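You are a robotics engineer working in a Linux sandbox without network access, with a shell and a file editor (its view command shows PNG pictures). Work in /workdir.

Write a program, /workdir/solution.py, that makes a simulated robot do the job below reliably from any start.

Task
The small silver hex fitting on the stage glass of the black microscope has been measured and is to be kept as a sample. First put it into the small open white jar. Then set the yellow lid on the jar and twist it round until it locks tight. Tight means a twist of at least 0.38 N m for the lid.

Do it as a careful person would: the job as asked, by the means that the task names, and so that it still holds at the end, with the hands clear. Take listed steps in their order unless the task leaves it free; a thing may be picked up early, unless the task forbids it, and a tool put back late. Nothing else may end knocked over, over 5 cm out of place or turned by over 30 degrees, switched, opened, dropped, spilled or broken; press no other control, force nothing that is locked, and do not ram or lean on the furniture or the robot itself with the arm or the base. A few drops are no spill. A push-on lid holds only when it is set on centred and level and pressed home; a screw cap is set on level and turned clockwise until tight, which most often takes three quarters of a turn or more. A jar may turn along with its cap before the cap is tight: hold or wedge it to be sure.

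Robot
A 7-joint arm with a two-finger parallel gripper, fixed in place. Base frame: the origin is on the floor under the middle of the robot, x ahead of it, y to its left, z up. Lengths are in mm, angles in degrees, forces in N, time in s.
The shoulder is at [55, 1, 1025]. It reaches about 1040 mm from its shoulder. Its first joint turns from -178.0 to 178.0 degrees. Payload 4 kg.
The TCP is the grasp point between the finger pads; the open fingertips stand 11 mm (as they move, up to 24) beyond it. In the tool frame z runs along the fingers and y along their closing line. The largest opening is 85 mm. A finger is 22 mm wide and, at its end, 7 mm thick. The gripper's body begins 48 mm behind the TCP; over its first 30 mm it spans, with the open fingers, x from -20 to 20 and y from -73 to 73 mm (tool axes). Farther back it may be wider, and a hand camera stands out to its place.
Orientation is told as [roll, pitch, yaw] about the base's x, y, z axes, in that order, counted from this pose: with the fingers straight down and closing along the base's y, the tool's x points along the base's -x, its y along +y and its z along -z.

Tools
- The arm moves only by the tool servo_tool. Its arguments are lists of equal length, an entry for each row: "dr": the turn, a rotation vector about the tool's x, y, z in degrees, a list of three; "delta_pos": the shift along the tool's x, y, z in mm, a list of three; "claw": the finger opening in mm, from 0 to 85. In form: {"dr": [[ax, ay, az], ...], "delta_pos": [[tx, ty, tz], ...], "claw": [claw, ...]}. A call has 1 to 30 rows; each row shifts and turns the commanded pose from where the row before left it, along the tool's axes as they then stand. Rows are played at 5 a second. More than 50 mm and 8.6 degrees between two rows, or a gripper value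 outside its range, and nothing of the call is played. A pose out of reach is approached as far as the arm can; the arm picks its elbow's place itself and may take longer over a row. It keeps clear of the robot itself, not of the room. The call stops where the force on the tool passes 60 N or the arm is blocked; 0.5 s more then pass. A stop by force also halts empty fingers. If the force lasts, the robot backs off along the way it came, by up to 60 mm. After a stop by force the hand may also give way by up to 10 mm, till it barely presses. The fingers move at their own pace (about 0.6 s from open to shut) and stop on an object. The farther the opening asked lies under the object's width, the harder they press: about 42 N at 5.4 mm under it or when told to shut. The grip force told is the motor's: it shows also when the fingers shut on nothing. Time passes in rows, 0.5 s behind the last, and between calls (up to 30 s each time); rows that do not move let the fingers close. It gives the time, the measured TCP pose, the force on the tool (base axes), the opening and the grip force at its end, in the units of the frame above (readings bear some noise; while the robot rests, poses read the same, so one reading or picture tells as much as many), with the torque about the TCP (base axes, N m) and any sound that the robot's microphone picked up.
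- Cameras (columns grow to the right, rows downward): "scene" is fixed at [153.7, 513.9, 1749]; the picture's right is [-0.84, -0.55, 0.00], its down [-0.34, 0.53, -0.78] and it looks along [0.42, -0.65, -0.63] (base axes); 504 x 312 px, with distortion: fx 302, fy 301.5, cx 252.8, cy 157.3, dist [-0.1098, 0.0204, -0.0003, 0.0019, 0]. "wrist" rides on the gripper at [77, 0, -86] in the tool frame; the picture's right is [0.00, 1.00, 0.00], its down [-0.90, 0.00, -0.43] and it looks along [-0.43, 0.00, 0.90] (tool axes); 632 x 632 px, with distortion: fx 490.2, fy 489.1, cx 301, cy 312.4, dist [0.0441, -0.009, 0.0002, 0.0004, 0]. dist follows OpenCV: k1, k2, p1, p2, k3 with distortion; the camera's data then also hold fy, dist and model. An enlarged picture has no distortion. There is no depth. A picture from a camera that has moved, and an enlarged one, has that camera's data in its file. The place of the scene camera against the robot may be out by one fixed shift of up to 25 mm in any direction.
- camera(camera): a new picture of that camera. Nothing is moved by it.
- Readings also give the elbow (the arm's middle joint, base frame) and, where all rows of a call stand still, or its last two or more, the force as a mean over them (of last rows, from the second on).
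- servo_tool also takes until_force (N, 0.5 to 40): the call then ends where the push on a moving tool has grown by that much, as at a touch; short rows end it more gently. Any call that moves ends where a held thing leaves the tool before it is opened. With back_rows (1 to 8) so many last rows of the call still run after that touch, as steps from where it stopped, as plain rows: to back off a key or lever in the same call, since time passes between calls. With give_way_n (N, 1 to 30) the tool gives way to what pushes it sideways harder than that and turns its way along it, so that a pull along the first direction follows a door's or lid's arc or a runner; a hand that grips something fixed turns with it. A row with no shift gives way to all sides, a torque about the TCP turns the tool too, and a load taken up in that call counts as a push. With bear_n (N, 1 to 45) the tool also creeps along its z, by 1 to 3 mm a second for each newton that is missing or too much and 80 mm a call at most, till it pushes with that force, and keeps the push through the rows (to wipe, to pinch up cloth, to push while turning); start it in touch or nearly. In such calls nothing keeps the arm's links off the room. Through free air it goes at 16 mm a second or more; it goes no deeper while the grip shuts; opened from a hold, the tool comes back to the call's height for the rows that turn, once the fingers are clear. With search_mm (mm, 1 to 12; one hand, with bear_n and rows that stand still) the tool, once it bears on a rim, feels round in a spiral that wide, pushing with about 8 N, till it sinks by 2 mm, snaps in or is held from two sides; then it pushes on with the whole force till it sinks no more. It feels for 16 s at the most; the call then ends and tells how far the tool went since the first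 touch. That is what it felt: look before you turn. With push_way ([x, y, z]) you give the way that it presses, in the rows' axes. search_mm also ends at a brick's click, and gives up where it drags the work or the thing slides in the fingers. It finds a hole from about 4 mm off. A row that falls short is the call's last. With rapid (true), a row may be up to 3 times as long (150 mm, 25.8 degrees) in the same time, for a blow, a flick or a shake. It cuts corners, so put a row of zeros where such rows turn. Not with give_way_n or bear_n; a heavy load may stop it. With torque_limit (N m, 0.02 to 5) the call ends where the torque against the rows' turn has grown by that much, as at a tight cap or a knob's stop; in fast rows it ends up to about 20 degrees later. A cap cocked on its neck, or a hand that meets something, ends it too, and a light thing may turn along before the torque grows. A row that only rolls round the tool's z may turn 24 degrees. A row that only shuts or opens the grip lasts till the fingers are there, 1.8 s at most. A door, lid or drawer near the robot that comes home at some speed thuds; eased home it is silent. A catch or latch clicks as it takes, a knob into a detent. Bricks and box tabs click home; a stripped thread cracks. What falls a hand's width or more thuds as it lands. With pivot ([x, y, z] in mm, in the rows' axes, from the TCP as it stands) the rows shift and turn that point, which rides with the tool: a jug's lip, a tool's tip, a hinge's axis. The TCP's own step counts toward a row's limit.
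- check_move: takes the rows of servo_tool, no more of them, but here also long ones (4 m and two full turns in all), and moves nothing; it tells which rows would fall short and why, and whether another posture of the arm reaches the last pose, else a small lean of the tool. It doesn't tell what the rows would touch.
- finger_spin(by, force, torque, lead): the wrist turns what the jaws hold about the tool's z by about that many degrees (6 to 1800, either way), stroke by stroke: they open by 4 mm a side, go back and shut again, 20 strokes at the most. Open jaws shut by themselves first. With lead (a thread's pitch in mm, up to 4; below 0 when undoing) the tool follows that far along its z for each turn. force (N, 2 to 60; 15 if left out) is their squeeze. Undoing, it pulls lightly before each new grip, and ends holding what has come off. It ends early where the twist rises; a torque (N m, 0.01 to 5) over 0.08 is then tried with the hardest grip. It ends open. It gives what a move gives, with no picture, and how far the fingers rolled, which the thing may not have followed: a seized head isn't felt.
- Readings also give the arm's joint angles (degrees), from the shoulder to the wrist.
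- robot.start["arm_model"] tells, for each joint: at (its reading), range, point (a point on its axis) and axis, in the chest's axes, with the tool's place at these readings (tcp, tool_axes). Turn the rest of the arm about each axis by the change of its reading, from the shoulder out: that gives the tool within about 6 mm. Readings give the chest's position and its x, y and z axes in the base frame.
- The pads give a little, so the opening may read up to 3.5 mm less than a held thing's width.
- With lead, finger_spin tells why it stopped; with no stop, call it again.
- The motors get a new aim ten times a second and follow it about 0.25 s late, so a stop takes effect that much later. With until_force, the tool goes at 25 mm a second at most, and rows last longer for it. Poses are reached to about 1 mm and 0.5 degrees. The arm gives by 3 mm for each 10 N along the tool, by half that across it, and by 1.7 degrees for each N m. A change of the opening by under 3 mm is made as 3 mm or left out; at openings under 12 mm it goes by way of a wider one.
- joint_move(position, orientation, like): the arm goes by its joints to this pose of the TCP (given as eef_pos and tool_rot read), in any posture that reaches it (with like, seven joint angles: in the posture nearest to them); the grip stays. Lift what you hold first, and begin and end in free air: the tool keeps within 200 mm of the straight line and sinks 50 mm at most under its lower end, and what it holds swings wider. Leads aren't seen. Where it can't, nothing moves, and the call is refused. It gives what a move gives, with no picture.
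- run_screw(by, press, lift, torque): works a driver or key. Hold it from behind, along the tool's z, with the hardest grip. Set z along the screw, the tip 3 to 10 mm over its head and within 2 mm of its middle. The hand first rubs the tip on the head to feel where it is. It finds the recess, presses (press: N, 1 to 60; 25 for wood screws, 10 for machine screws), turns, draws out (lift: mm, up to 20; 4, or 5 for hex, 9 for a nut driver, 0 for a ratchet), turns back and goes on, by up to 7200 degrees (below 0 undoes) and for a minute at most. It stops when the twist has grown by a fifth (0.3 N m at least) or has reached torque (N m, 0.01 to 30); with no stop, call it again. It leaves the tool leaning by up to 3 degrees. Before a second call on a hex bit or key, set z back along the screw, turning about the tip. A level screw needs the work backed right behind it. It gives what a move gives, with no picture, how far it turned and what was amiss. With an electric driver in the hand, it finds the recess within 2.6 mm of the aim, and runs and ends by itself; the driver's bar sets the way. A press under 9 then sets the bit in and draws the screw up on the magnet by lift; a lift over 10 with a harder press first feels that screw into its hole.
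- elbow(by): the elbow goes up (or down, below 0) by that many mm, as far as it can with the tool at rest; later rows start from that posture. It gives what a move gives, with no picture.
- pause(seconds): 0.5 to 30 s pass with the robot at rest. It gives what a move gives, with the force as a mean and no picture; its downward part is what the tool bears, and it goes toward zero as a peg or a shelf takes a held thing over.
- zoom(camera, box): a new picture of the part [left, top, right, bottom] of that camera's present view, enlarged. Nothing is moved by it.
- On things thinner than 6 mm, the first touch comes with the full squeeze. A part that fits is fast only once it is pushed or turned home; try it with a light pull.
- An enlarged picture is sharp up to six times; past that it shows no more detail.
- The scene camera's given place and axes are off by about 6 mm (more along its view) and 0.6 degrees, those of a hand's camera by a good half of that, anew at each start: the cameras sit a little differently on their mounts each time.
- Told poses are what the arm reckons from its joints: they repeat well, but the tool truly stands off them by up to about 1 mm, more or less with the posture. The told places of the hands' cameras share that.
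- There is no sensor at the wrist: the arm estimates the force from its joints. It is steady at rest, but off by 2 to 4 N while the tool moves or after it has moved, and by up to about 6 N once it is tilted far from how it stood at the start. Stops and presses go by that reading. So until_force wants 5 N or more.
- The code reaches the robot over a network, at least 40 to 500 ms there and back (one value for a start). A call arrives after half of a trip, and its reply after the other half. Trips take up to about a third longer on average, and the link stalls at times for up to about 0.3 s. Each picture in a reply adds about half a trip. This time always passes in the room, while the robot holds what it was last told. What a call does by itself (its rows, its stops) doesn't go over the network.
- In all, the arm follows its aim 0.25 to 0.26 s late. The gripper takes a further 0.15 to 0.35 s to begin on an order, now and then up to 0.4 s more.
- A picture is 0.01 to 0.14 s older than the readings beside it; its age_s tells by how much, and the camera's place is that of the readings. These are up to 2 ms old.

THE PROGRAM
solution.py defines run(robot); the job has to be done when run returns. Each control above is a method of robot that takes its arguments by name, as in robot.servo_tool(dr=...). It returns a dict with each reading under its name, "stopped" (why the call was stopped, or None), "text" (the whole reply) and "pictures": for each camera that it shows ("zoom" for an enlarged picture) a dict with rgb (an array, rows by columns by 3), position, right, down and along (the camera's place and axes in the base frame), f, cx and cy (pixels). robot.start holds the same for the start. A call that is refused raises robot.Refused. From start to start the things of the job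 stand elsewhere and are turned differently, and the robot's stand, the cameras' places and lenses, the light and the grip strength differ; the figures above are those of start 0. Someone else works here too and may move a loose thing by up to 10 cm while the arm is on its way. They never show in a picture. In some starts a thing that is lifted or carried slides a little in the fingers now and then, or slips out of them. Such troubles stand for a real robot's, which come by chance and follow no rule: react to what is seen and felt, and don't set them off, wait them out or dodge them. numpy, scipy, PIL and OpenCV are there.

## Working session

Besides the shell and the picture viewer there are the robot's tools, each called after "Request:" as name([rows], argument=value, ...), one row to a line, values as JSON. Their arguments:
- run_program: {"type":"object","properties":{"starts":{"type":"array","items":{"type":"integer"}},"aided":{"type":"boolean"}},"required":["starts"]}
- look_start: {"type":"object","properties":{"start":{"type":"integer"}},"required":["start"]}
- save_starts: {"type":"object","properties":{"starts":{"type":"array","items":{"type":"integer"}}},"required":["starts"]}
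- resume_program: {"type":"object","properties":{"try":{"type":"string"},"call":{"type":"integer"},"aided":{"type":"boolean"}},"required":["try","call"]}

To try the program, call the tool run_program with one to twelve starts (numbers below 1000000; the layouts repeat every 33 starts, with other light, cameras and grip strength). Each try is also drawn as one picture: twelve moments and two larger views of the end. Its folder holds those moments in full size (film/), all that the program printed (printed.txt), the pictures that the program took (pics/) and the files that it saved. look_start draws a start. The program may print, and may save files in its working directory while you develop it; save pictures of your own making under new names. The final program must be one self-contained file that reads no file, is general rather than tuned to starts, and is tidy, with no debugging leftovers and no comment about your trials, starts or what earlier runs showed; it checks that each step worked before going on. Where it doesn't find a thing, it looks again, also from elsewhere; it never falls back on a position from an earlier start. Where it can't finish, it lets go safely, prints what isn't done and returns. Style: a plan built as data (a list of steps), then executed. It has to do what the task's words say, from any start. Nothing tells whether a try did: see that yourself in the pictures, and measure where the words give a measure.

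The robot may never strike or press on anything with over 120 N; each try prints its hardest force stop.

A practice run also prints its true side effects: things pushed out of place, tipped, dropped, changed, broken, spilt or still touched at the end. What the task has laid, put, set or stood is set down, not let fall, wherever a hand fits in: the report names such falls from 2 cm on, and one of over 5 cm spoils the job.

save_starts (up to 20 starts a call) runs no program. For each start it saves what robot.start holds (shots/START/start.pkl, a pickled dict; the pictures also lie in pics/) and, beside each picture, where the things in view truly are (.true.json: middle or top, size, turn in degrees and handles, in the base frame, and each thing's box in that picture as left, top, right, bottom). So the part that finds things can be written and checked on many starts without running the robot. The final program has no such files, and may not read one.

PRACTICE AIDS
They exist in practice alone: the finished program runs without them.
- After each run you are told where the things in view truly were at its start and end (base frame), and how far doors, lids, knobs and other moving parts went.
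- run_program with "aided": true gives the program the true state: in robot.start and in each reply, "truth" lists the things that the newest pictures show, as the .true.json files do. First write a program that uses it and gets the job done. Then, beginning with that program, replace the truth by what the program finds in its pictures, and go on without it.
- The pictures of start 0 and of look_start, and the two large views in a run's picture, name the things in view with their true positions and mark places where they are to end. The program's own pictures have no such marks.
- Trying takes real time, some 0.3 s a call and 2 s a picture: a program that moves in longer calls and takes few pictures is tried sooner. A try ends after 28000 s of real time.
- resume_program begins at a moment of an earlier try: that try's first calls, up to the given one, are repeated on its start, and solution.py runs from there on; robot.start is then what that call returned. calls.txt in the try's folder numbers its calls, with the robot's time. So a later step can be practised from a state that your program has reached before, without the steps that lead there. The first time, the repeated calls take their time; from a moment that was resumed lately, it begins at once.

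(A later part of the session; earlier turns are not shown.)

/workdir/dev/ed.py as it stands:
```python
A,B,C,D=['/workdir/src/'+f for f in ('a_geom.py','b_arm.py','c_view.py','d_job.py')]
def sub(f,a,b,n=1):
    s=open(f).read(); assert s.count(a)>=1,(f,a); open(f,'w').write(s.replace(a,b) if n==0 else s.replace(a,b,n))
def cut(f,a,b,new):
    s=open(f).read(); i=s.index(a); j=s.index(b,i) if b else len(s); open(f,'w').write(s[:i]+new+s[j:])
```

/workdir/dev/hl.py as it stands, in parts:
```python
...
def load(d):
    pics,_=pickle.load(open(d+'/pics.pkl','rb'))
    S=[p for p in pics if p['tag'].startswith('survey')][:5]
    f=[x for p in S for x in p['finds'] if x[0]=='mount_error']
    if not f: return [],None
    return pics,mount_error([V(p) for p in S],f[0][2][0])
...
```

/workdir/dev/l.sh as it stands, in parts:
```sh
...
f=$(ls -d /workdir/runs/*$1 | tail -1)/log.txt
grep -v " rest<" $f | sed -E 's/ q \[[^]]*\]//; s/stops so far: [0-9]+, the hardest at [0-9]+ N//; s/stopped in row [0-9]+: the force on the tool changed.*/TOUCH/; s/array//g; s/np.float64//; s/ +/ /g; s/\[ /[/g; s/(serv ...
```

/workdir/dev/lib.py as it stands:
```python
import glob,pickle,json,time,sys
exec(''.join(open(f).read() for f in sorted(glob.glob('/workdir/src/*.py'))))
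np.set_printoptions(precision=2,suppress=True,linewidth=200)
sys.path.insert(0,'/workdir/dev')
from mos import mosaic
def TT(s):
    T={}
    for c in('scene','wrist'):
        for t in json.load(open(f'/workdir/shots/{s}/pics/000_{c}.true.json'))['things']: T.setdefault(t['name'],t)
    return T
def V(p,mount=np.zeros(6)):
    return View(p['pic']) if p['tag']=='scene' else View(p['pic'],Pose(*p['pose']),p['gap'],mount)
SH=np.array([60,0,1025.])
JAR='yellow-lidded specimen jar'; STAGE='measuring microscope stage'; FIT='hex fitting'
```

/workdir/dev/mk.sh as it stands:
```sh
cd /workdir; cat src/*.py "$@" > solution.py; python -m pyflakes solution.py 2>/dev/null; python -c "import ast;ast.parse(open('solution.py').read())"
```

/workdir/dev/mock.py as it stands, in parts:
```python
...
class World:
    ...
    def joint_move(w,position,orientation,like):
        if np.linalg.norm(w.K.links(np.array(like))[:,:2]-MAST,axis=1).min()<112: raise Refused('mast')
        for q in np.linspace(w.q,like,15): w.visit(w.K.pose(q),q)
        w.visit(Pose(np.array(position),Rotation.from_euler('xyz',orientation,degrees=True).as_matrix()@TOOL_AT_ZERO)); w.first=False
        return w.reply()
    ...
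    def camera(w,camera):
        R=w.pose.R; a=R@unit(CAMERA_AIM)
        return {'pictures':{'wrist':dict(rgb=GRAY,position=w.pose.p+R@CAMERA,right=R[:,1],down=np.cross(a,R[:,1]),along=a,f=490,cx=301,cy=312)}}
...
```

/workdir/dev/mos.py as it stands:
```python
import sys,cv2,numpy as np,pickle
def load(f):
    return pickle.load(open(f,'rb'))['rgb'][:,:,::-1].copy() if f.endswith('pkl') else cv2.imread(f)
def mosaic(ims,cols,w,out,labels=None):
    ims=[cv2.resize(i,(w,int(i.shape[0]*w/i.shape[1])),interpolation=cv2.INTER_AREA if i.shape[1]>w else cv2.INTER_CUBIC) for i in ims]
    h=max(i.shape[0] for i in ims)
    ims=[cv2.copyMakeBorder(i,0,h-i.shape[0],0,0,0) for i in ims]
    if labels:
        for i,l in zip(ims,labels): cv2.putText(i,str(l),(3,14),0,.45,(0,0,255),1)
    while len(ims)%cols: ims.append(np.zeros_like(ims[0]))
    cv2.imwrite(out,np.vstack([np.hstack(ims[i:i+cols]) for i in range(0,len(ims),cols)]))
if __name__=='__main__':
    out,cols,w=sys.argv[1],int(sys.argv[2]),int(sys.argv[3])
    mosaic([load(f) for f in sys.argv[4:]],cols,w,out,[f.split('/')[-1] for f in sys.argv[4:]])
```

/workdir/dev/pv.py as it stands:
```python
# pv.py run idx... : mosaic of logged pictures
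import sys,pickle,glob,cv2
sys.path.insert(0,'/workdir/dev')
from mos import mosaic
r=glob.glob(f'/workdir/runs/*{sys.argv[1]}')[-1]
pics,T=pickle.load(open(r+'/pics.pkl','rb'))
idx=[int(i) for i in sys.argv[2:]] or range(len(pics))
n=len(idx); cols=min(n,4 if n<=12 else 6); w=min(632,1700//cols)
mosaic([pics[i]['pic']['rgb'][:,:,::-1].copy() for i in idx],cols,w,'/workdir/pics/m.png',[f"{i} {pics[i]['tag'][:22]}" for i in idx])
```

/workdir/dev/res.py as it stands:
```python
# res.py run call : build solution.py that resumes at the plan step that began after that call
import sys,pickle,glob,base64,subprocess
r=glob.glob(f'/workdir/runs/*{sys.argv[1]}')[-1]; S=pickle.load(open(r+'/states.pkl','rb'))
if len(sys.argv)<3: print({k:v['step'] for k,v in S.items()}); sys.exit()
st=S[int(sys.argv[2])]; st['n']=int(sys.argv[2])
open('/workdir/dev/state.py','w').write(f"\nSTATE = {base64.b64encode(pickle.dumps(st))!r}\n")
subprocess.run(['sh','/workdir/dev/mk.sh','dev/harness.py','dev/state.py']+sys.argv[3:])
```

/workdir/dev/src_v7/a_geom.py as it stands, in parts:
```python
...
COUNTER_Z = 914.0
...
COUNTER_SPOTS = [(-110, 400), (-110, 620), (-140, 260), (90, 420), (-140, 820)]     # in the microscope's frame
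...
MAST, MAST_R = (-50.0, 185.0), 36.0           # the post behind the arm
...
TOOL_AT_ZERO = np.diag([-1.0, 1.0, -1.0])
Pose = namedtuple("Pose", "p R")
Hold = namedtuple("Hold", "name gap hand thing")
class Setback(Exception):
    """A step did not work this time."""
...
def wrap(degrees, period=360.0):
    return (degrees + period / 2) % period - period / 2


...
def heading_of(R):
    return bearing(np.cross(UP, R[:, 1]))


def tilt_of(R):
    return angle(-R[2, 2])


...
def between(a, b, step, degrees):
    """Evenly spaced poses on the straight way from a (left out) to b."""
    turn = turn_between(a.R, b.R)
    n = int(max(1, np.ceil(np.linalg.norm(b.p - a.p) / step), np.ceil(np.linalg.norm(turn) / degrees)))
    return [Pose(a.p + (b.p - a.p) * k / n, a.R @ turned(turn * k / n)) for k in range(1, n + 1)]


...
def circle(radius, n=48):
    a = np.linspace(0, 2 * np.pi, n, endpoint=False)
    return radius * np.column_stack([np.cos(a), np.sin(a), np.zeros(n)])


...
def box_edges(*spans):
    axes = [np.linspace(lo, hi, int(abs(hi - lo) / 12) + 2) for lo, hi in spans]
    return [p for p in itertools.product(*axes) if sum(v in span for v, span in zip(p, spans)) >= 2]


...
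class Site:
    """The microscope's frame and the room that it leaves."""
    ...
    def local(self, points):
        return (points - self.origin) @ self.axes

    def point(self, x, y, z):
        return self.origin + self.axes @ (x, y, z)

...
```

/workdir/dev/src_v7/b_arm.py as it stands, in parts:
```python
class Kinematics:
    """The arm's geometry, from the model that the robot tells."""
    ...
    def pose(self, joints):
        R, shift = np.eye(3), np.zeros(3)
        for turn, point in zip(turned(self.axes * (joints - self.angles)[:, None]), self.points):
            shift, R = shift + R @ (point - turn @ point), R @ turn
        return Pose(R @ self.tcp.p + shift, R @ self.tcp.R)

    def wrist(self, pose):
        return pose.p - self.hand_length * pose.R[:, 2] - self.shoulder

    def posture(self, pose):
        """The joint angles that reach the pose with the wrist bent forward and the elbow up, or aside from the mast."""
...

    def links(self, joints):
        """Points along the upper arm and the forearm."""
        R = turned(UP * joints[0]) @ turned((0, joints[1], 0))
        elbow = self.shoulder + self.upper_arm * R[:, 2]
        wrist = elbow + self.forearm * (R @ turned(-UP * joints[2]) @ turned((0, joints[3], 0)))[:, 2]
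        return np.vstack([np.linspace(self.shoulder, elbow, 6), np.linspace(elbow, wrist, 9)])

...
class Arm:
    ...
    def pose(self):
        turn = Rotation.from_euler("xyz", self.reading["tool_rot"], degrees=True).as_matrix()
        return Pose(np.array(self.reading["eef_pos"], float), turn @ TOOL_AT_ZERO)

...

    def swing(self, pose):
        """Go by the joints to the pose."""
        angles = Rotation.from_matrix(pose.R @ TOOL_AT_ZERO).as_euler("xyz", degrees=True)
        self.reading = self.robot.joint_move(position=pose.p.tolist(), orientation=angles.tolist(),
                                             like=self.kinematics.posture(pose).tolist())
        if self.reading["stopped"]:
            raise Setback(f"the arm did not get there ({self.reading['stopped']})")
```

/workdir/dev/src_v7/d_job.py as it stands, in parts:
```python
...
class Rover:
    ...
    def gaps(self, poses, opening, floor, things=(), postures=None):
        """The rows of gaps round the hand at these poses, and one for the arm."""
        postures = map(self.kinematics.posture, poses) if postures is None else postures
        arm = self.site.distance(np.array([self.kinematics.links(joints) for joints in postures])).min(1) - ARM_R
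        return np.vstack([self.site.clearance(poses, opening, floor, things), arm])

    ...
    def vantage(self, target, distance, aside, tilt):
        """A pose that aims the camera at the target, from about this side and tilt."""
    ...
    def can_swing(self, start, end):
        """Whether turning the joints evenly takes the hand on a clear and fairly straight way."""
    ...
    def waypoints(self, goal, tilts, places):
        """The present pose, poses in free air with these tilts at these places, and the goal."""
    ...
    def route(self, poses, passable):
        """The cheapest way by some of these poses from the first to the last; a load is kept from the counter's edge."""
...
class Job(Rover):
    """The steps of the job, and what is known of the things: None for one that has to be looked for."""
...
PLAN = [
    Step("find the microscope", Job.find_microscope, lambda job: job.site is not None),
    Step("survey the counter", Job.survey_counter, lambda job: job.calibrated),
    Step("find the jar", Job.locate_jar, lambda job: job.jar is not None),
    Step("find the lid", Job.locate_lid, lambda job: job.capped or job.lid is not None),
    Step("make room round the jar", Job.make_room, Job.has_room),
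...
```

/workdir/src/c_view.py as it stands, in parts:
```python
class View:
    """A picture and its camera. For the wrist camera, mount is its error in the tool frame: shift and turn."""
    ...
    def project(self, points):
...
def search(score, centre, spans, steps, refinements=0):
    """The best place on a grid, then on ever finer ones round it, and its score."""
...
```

View /workdir/runs/075_start22/film.png

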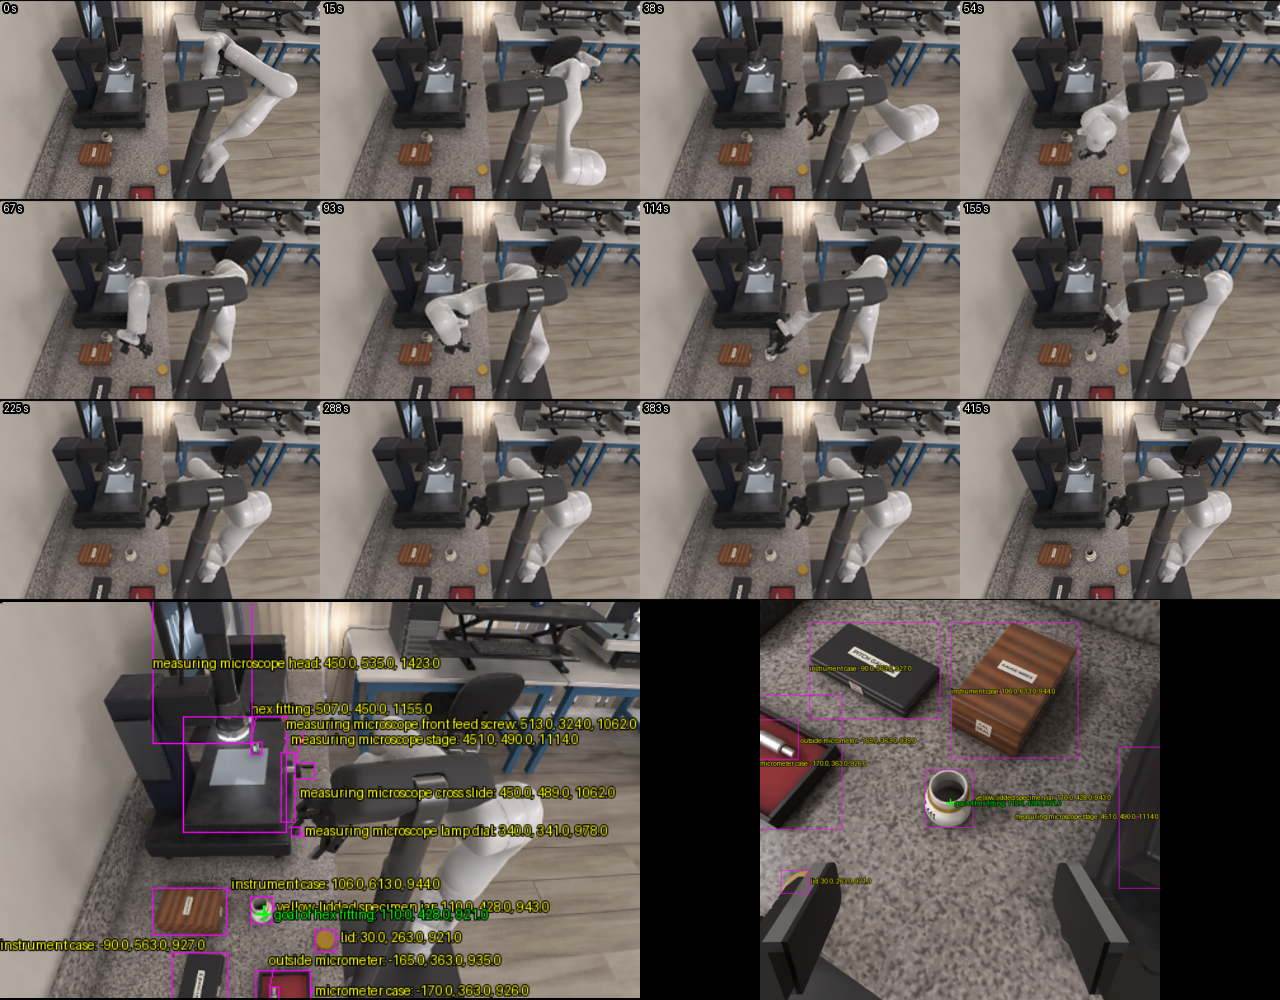

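```bash
cd /workdir; cat > dev/st.py <<'E'
# st.py: job(run, call) -> a Job in the logged state, with a robot that only prints
exec(open('/workdir/dev/lib.py').read())
def fancy(v):
    if isinstance(v, tuple): return Pose(*v[1:]) if v[0] == 'Pose' else Site(*v[1:]) if v[0] == 'Site' else Hold(*map(fancy, v[1:])) if v[0] == 'Hold' else tuple(map(fancy, v[1:]))
    return v
def job(run,call=None):
    S=pickle.load(open(glob.glob(f'/workdir/runs/*{run}')[-1]+'/states.pkl','rb')); st=S[max(S) if call is None else call]
    class R: start=st['start']; Refused=KeyError
    j=Job(R()); j.arm.claw=st['claw']
    for k,v in st['job'].items(): setattr(j,k,fancy(v))
    return j
E
cat > /tmp/a.py <<'E'
exec(open('/workdir/dev/st.py').read())
j=job('075_start20',7); K=j.kinematics; print(K.limits.T, K.shoulder)
centre=j.site.point(*COUNTER_SPOTS[0], COUNTER_Z)
goal=j.vantage(centre,390,0,50)
poses=j.waypoints(goal,(10,50),((-340,-170,0),(-40,160,340),(1070,1240)))
r=j.route(poses,lambda _,__,a,b:j.can_swing(a,b)); q=j.arm.joints
print(q,j.arm.pose.p)
for p in r: print(p.p,K.posture(p))
for t in np.linspace(q,K.posture(r[0]),9): print(t.round(),K.pose(t).p.round(),K.links(t)[5].round(),np.linalg.norm(K.links(t)[:,:2]-MAST,axis=1).min().round())
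j=job('075_start19'); K=j.kinematics; print(K.shoulder,K.upper_arm,K.forearm,K.hand_length,j.site.local(j.fitting.p))
for name,op in (('fitting_plans',38),('shifting_plans',50)):
  R=[]
  for c,ps in getattr(j,name)(j.fitting):
    R.append((min(min(map(K.ease,ps)),(j.gaps(ps,op,0).min()-3)/17),min(map(K.ease,ps)),j.gaps(ps,op,0).min(1),wrap(heading_of(ps[-1].R)-j.site.yaw),tilt_of(ps[-1].R),np.linalg.norm(K.wrist(ps[-1])),K.posture(ps[-1]).round()))
  for r in sorted(R,key=lambda r:-r[0])[:6]: print(*[np.round(x,2) for x in r])
E
python /tmp/a.py
```

```text
[[-175. -126. -175.    2. -175. -117. -175.]
 [ 175.  126.  175.  145.  175.  117.  175.]] [  59.9    0.  1024.8]
[  2.2 -29.7   0.1 108.7   0.8  26.   -0.7] [ 458.8   13.5 1370.3]
[ 380.16  106.16 1153.82] [-26.23 -10.22   0.   116.12 -51.57  77.56 100.45]
[  2. -30.   0. 109.   1.  26.  -1.] [ 459.   14. 1370.] [-148.   -8. 1390.] 190.0
[ -1. -27.   0. 110.  -6.  32.  12.] [ 460.    8. 1312.] [-133.    5. 1399.] 182.0
[ -5. -25.   0. 111. -12.  39.  25.] [ 453.    8. 1259.] [-116.   15. 1407.] 175.0
[ -8. -22.   0. 111. -19.  45.  37.] [ 441.   16. 1214.] [ -99.   24. 1414.] 167.0
[-12. -20.   0. 112. -25.  52.  50.] [ 426.   30. 1179.] [ -81.   30. 1420.] 158.0
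[-16. -18.   0. 113. -32.  58.  63.] [ 411.   48. 1156.] [ -62.   34. 1426.] 151.0
[-19. -15.   0. 114. -38.  65.  75.] [ 398.   68. 1144.] [ -44.   36. 1431.] 149.0
[-23. -13.   0. 115. -45.  71.  88.] [ 387.   89. 1143.] [ -25.   36. 1435.] 152.0
[-26. -10.   0. 116. -52.  78. 100.] [ 381.  107. 1154.] [  -7.   33. 1439.] 158.0
[  60.2   -0.1 1024.7] 420.7048014938741 314.4354305735917 309.5 [  36.17   -4.18 1155.  ]
-0.09 0.38 [   1.5  1141.5    43.71] -56.61 75.0 698.68 [-44.  55.  -0.  37.  74.  58. -83.]
-0.09 0.95 [   1.5  1141.5    48.97] -46.61 75.0 658.55 [-47.  47.   0.  53.  79.  44. -90.]
-0.16 0.19 [   0.23 1150.52   65.39] -56.61 70.0 711.96 [-44.  57.   0.  29.  64.  61. -73.]
-0.18 -0.03 [   0.   1155.32   86.  ] -56.61 65.0 727.19 [-45.  60.  -0.  17.  55.  67. -62.]
-0.18 -0.09 [   0.   1155.31   99.42] -46.61 55.0 730.97 [-50.  58.   0.  12.  36.  68. -43.]
-0.18 0.21 [   0.   1155.26   99.42] -46.61 60.0 710.33 [-49.  52.   0.  30.  45.  56. -54.]
-0.09 0.1 [   1.5  1141.5    47.29] -61.0 75.0 718.87 [-43.  61.   0.  24.  71.  65. -78.]
-0.09 0.14 [   1.5  1141.5    50.15] -61.0 75.0 715.99 [-42.  60.  -0.  26.  72.  66. -79.]
-0.09 0.98 [   1.5  1141.5    49.52] -46.0 75.0 657.01 [-47.  47.   0.  54.  80.  43. -90.]
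-0.09 1 [   1.5  1141.5    52.35] -46.0 75.0 652.46 [-47.  46.   0.  56.  80.  43. -91.]
-0.09 0.47 [   1.5  1141.5    84.26] -31.0 75.0 609.67 [ -54.   39.   -0.   69.   95.   22. -101.]
-0.09 0.98 [   1.5  1141.5    90.73] 14.0 75.0 656.97 [-77.  47.  -0.  54. -80.  45.  90.]
```

```bash
cd /workdir; cat dev/y3.py | head -30; grep -l REFUSED runs/*/log.txt; grep -h "not as it was" runs/*/log.txt | wc -l; cat > dev/z1.py <<'E'

def z1(j):
    K=j.kinematics; q0=j.arm.joints
    centre=j.site.point(*COUNTER_SPOTS[0], COUNTER_Z); goal=j.vantage(centre,390,0,50); q1=K.posture(goal)
    def to(q):
        p=K.pose(q); a=Rotation.from_matrix(p.R@TOOL_AT_ZERO).as_euler('xyz',degrees=True)
        try: j.arm.reading=j.robot.joint_move(position=p.p.tolist(),orientation=a.tolist(),like=list(map(float,q)))
        except j.robot.Refused: pass
    to(q1)
    for t in (.25,.5,.75,1): to(q0+(q1-q0)*t)
    j.robot.camera(camera='scene')
    to(q0)
    raise KeyError
PLAN[1]=PLAN[1]._replace(action=z1)
E
python dev/res.py 075_start20 7 dev/z1.py
```

```text
def experiment(self):
    arm = self.arm
    arm.grip(60)
    self.go(self.best(self.edge_plans(), 0)[0])
    self.spot_jar(self.look())
    touch = self.best(self.edge_plans(), 0)[-1]
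    h = self.site.yaw - EDGE_SIDE
    touch = shifted(touch, toward(h) * DR + toward(h + 90) * DL)
    arm.grip(0)
    arm.settle(shifted(touch, UP * 10), until_force=8)
    arm.rest()
    tare, tq = arm.force, arm.torque
    arm.feel(-UP * 22)
    print('# DR DL', DR, DL, 'touch dz', arm.pose.p[2] - touch.p[2])
    def probe(*v):
        F, M, R = arm.force - tare, (arm.torque - tq) * 1000, arm.pose.R
        f, m = R.T @ F, R.T @ M
        A = np.array([np.cross([1, 0, 0], f), np.cross([0, 1, 0], f)]).T
        xy = np.linalg.lstsq(A, m - np.cross([0, 0, 23.6], f), rcond=None)[0]
        r = self.robot.camera(camera='wrist')
        d = {t['name']: t for t in r['truth']}
        lid, jar = d['lid'], d['yellow-lidded specimen jar']
        c = np.array(lid['centre'])
        print('# P', np.array(v).round(0), 'xy', xy.round(1), 'M', round((M + np.cross(arm.pose.p - c, F))[2]), 'dz', round(arm.pose.p[2] - touch.p[2], 1), 'jar', self.site.local(c)[:2].round(0), jar['yaw'], 'rel', wrap(lid['yaw'] - jar['yaw']))
    self.probe = probe
    self.twist(tare)
    arm.unload()
    arm.move(withdrawn(arm.pose, 60))
    self.look()
runs/065_start1/log.txt
runs/065_start2/log.txt
runs/075_start20/log.txt
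13
```

Request:
resume_program(try="075_start20", call=7, aided=true)

```text
start 20: the program ran to its end; ended at 26 s after 7 calls; force stops 0; side effects: none; picture: runs/076_start20/film.png
truly, at the start (base frame, mm): hex fitting middle [754.0, 35.0, 1155.0], turned -176.0 degrees; yellow-lidded specimen jar middle [622.0, 175.0, 943.0], turned -63.0 degrees; measuring microscope lamp dial middle [623.0, 0.0, 978.0], turned to 180.0 degrees (shut 0.0, open 180.0); measuring microscope front feed screw middle [733.0, -134.0, 1062.0], turned to 0.0 degrees (shut -3600.0, open 3600.0); measuring microscope stage middle [807.0, 28.0, 1114.0], slid to 0.0 (shut -20.0, open 20.0); measuring microscope cross slide middle [806.0, 27.0, 1062.0], slid to 0.0 (shut -20.0, open 20.0); lid middle [325.0, 241.0, 921.0], turned -45.0 degrees
truly, at the end (base frame, mm): hex fitting middle [754.0, 35.0, 1155.0], turned -176.0 degrees; yellow-lidded specimen jar middle [622.0, 175.0, 943.0], turned -63.0 degrees; measuring microscope head middle [838.0, 60.0, 1423.0], slid to 10.0 (shut 0.0, open 40.0); measuring microscope lamp dial middle [623.0, 0.0, 978.0], turned to 180.0 degrees (shut 0.0, open 180.0); measuring microscope stage middle [807.0, 28.0, 1114.0], slid to 0.0 (shut -20.0, open 20.0); measuring microscope front feed screw middle [733.0, -134.0, 1062.0], turned to 0.0 degrees (shut -3600.0, open 3600.0)
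truly, parts that move: measuring microscope lamp dial turns from 0 (shut) to 180 (open) degrees: 180 at the start, 180 to 180 on the way, 180 at the end; measuring microscope front feed screw turns from -3600 (shut) to 3600 (open) degrees: 0 at the start, 0 to 0 on the way, 0 at the end; measuring microscope stage slides from -20 (shut) to 20 (open) mm: 0 at the start, 0 to 0 on the way, 0 at the end; measuring microscope cross slide slides from -20 (shut) to 20 (open) mm: 0 at the start, 0 to 0 on the way, 0 at the end; measuring microscope head slides from 0 (shut) to 40 (open) mm: 10 at the start, 10 to 10 on the way, 10 at the end
```

```bash
cd /workdir; cut -c1-200 runs/076_start20/log.txt | head -14; grep REFUSED runs/065_start[12]/log.txt | head -3 | cut -c1-220; python dev/pv.py 076_start20 0
```

```text
start fit[754, 35, 1155]y-176t0 jar[622, 175, 943]y-63t0
STEP survey the counter call 7
8 joint_move REFUSED it found no way there; nothing moved to<z1<action
9 t16 joint to<z1<action [ 453.1    8.5 1259.3] h9.5 t56.3 r8.1 F [2.  1.5 1. ] Tz 0.19 g 85.0 0.1 q [ -4 -25   0 110 -12  39  24] 
10 t18 joint to<z1<action [ 426.2   29.2 1179.3] h25.3 t42.9 r7.1 F [2.1 0.7 0.1] Tz 0.39 g 85.0 0.2 q [-10 -20   1 113 -25  51  49] 
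11 t21 joint to<z1<action [ 397.5   68.2 1143.9] h43.4 t39.8 r1.4 F [-1.   1.2  0.2] Tz 0.07 g 85.0 0.1 q [-17 -15   1 114 -38  64  74] 
12 joint_move REFUSED it found no way there; nothing moved to<z1<action
13 PIC 0 z1<action | fit[754, 35, 1155]y-176t0 jar[622, 175, 943]y-63t0 lid[325, 241, 921]y-45t0
14 t26 joint to<z1<action [ 458.6   13.8 1370.6] h1.8 t74.8 r0.2 F [ 1.5  2.2 -0.4] Tz -0.02 g 85.0 0.0 q [  2 -30   0 108   0  26   0] 
Traceback (most recent call last):
  File "solution.py", line 1603, in run
    try: _run(Spy())
         ~~~~^^^^^^^
  File "solution.py", line 1512, in run
runs/065_start1/log.txt:5 joint_move REFUSED it found no way there; nothing moved swing<find_microscope<action
runs/065_start1/log.txt:12 joint_move REFUSED it found no way there; nothing moved swing<find_microscope<action
runs/065_start1/log.txt:19 joint_move REFUSED it found no way there; nothing moved swing<find_microscope<action
```

View /workdir/runs/076_start20/film.png

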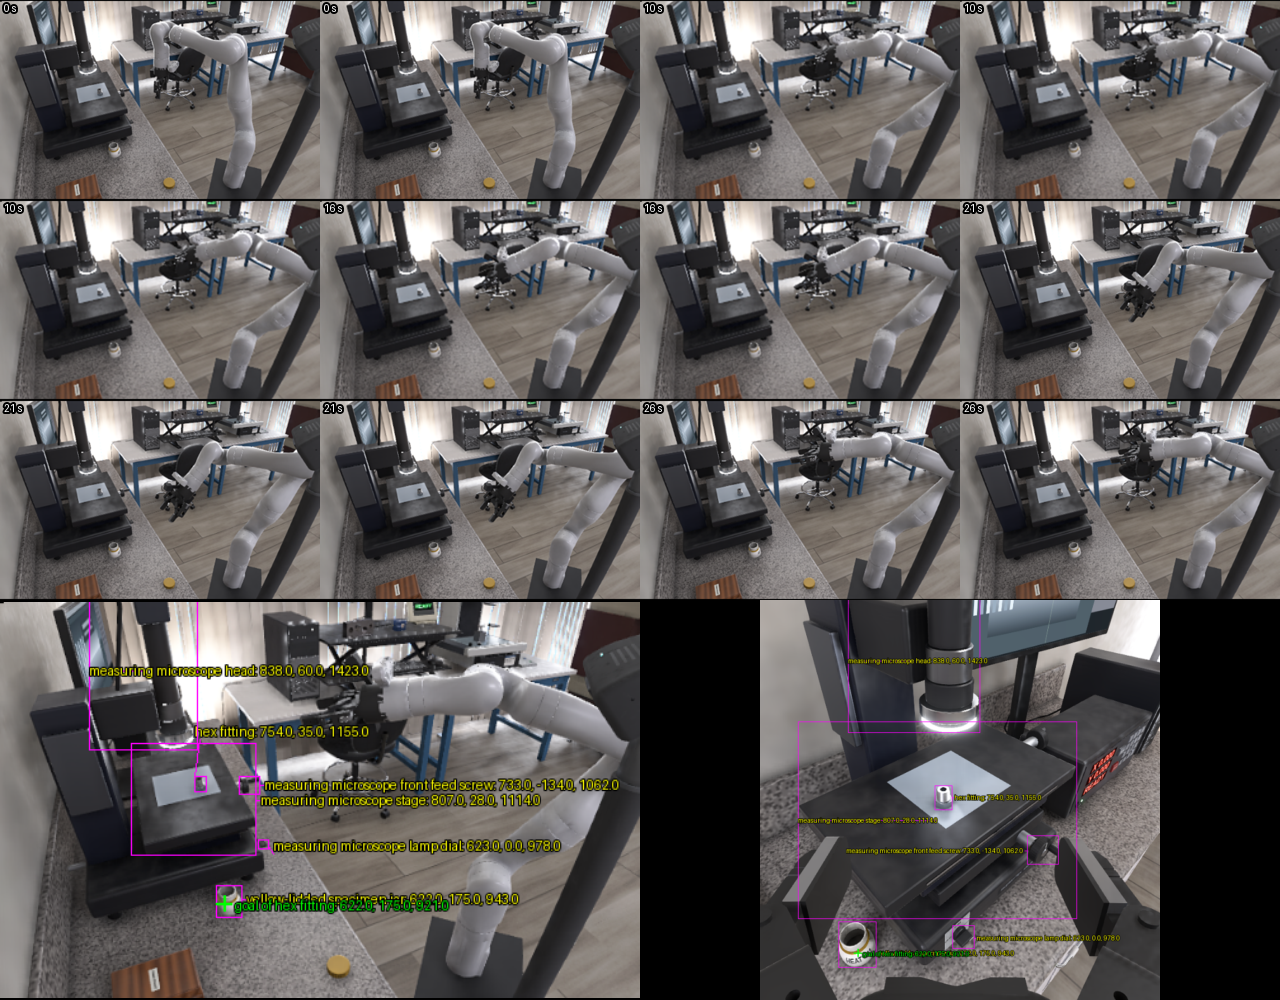

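```bash
cd /workdir; cat > /tmp/a.py <<'E'
exec(open('/workdir/dev/lib.py').read())
ims=[];names=[]
box=np.array(box_edges((-60,30),(55,315),(1490,1560)))
for s in range(33):
    st=pickle.load(open(f'/workdir/shots/{s}/start.pkl','rb')); v=View(st['pictures']['scene'])
    u=v.project(np.array([-20,185,1520.]))
    if 20<u[0]<484 and 0<u[1]<312 and (np.array([-20,185,1520.])-v.position)@v.axes[:,2]>0:
        print(s,v.position.round(),u.round())
        im=cv2.resize(st['pictures']['scene']['rgb'][:,:,::-1].copy(),None,fx=1.6,fy=1.6)
        for p in v.project(box): cv2.circle(im,tuple((p*1.6).astype(int).tolist()),1,(0,255,0),-1)
        ims.append(im);names.append(str(s))
cv2.imwrite('pics/m.png',np.vstack([np.hstack(ims[k:k+2]) for k in range(0,min(len(ims)-1,4),2)]) if len(ims)>1 else ims[0])
E
python /tmp/a.py
```

```text
1 [-157.  563. 1722.] [423. 111.]
2 [1480.  307. 2157.] [410.  87.]
5 [ 777.  642. 1643.] [471.  27.]
6 [ 910.  414. 1792.] [413.   2.]
9 [ 493.  517. 1883.] [480. 109.]
11 [ 861.  340. 1803.] [418.   5.]
13 [ 911.  476. 1718.] [466.   9.]
14 [ 571.  738. 2019.] [447. 112.]
21 [  17.  517. 1873.] [453. 212.]
22 [-314.  299. 1846.] [321. 156.]
32 [ 728.  461. 1882.] [442.  44.]
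```

View /workdir/pics/m.png

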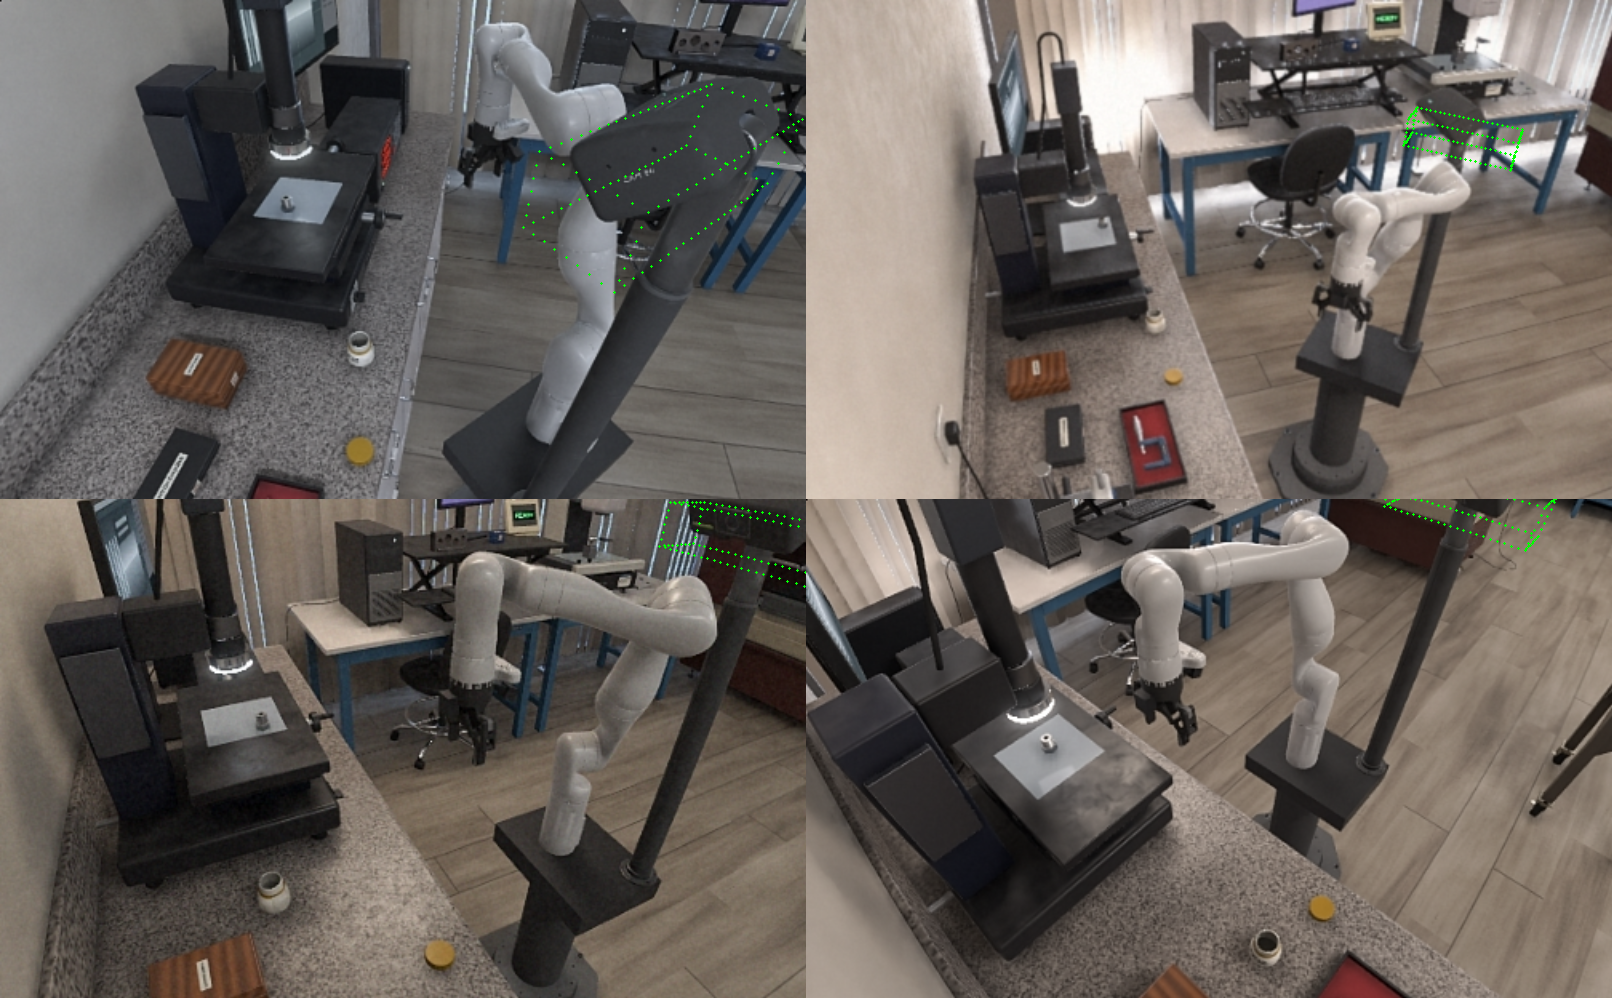

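```bash
cd /workdir; cat > /tmp/a.py <<'E'
exec(open('/workdir/dev/lib.py').read())
import re
K=Kinematics(pickle.load(open('/workdir/shots/0/start.pkl','rb')))
R=[]
for f in glob.glob('/workdir/runs/*/log.txt'):
    for l in open(f):
        m=re.search(r' q \[([^]]*)\]',l)
        if m:
            q=np.array(m[1].split(),float); P=K.links(q); r=np.linalg.norm(P[:,:2]-MAST,axis=1)
            g=np.hypot(np.maximum(r-110,0),np.maximum(1500-P[:,2],0)); k=g.argmin()
            R.append((g[k].round(),f.split('/')[-2],l.split()[2],tuple(P[k].round().tolist()),(r.min()-36).round()))
seen=set()
for r in sorted(R):
    if (r[1],r[3]) in seen: continue
    seen.add((r[1],r[3])); print(*r)
    if len(seen)>24: break
print(sorted({(r[4],r[1],r[2]) for r in R})[:12])
E
python /tmp/a.py | sed 's/np.float64//g'
```

```text
67.0 074_start14 joint (-6.0, 68.0, 1435.0) 89.0
71.0 068_start3 joint (-26.0, 54.0, 1433.0) 97.0
72.0 068_start3 joint (-34.0, 54.0, 1431.0) 95.0
73.0 074_start14 joint (1.0, 43.0, 1439.0) 115.0
74.0 066_start22 joint (132.0, 158.0, 1493.0) 148.0
74.0 068_start3 servo (-9.0, 41.0, 1438.0) 113.0
74.0 071_start12 servo (54.0, 73.0, 1439.0) 117.0
74.0 074_start14 joint (0.0, 42.0, 1439.0) 116.0
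78.0 071_start12 servo (49.0, 57.0, 1442.0) 114.0
81.0 075_start22 servo (10.0, 30.0, 1442.0) 130.0
81.0 076_start20 joint (-44.0, 32.0, 1431.0) 117.0
82.0 066_start1 servo (79.0, 136.0, 1423.0) 102.0
82.0 075_start22 joint (138.0, 153.0, 1491.0) 155.0
84.0 066_start1 servo (80.0, 143.0, 1420.0) 101.0
84.0 066_start3 joint (63.0, 58.0, 1442.0) 134.0
85.0 071_start12 joint (100.0, 90.0, 1449.0) 142.0
85.0 071_start7 joint (100.0, 90.0, 1449.0) 142.0
87.0 066_start1 servo (74.0, 103.0, 1422.0) 93.0
87.0 066_start12 joint (103.0, 88.0, 1449.0) 145.0
87.0 066_start22 joint (103.0, 88.0, 1449.0) 145.0
87.0 066_start7 joint (103.0, 88.0, 1449.0) 145.0
87.0 067_start7 joint (103.0, 88.0, 1449.0) 145.0
87.0 068_start1 servo (91.0, 134.0, 1423.0) 114.0
87.0 071_start12 servo (76.0, 157.0, 1415.0) 94.0
87.0 074_start12 joint (103.0, 88.0, 1449.0) 145.0
[((46.0), '066_start1', 'servo'), ((55.0), '066_start3', 'servo'), ((59.0), '066_start3', 'servo'), ((62.0), '066_start3', 'servo'), ((64.0), '066_start3', 'servo'), ((73.0), '066_start3', 'servo'), ((74.0), '067_start7', 'servo'), ((75.0), '067_start7', 'servo'), ((77.0), '068_start3', 'servo'), ((79.0), '067_start7', 'servo'), ((81.0), '068_start3', 'servo'), ((82.0), '066_start3', 'servo')]
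```

```bash
cd /workdir; cat > /tmp/e.py <<'E'
exec(open('dev/ed.py').read())
sub(B,'''    def links(self, joints):''','''    def stages(self, start, end):
        """Postures on the even way from start to end, so close that the tool keeps near straight lines between."""
        path = np.array([self.pose(joints).p for joints in np.linspace(start, end, 13)])
        line = np.linspace(path[0], path[-1], 40)
        stray = np.linalg.norm(path[:, None] - line, axis=-1).min(1).max()
        if stray < 150 and path[:, 2].min() > line[:, 2].min() - 30:
            return [end]
        return self.stages(start, (start + end) / 2) + self.stages((start + end) / 2, end)

    def links(self, joints):''') if 'def links' in open(B).read() else sub(A,'''    def links(self, joints):''','''XX''')
sub(B,'''        """Go by the joints to the pose."""
        angles = Rotation.from_matrix(pose.R @ TOOL_AT_ZERO).as_euler("xyz", degrees=True)
        self.reading = self.robot.joint_move(position=pose.p.tolist(), orientation=angles.tolist(),
                                             like=self.kinematics.posture(pose).tolist())
        if self.reading["stopped"]:
            raise Setback(f"the arm did not get there ({self.reading['stopped']})")''','''        """Go to the pose by turning the joints evenly."""
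        stages = self.kinematics.stages(self.joints, self.kinematics.posture(goal))
        for pose, joints in zip([*map(self.kinematics.pose, stages[:-1]), goal], stages):
            angles = Rotation.from_matrix(pose.R @ TOOL_AT_ZERO).as_euler("xyz", degrees=True)
            self.reading = self.robot.joint_move(position=pose.p.tolist(), orientation=angles.tolist(),
                                                 like=joints.tolist())
            if self.reading["stopped"]:
                raise Setback(f"the arm did not get there ({self.reading['stopped']})")''')
sub(B,"def swing(self, pose):","def swing(self, goal):")
E
python /tmp/e.py; grep -n "class Kinematics" src/*.py; sed -n '/def find_microscope/,/not to be seen/p' src/d_job.py | head -5; grep -h "^1 \|^2 " runs/07[145]_*/log.txt | sed -E 's/.*(servo|joint).* q (\[[^]]*\]).*/\1 \2/' | paste - - | head -24
```

```text
src/b_arm.py:3:class Kinematics:
    def find_microscope(self):
        self.arm.move(Pose(at(self.arm.pose.p, max(self.arm.pose.p[2], 1200)), self.arm.pose.R))
        shoulder = self.kinematics.shoulder
        for azimuth in (-15, -55, 25, 65, -95, -35, 5, 45):
            self.arm.swing(self.hub(azimuth, 65))
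servo [114 -30  66  79  30 111 140]	joint [-10 -30   0 109   8  36  -8]
servo [  -2   19   21   56   -7  106 -160]	joint [ -9 -30   0 109   8  36  -9]
servo [  15   20   30   56  -10  107 -169]	joint [-10 -30   1 109   8  36  -8]
servo [-106  -22  -75   76  -23  108 -155]	joint [-10 -30   0 109   7  36  -8]
servo [   0   19   21   56   -7  106 -163]	joint [-10 -30   0 109   8  36  -8]
servo [ 34  18  -8  56   2 106 140]	joint [-10 -30   0 109   7  36  -8]
servo [-112  -27  -69   76  -27  112 -146]	joint [-11 -30   0 109   7  36  -8]
servo [-10  22 -34  54  12 107 161]	joint [-10 -30   0 109   7  36  -7]
servo [  15   20   30   56  -10  107 -169]	joint [ -9 -30   1 109   8  36  -9]
servo [-19  29 -66  54  28 111 147]	joint [-11 -30   0 109   6  36  -7]
servo [   6   20   28   56   -9  107 -162]	joint [-10 -30   0 108   8  37  -8]
servo [104 -20  74  79  20 106 154]	joint [ -9 -30   1 109   8  36  -8]
servo [-106  -22  -75   76  -23  108 -155]	joint [-10 -30   0 108   8  37  -8]
servo [-112  -27  -69   76  -27  112 -146]	joint [-10 -30   0 109   7  36  -8]
servo [   6   20   28   56   -9  107 -162]	joint [-10 -30   0 109   8  36  -8]
servo [  68   26  115   79  -25  111 -139]	joint [-10 -30   0 109   7  36  -8]
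servo [ -11    1   -3   77    0  102 -172]	joint [-10 -30   0 109   8  36  -8]
servo [ 26   0  22  78   0 102 176]	joint [-11 -30   0 109   7  36  -7]
servo [  -3   19   24   56   -8  106 -157]	joint [-10 -30   0 109   8  36  -9]
servo [  -3   19   20   56   -7  106 -160]	joint [ -9 -30   0 109   8  36  -9]
servo [118 -29  67  79  28 110 136]	joint [ -9 -30   0 109   8  36  -9]
servo [117 -28  67  79  28 110 138]	joint [-10 -30   0 109   8  36  -8]
```

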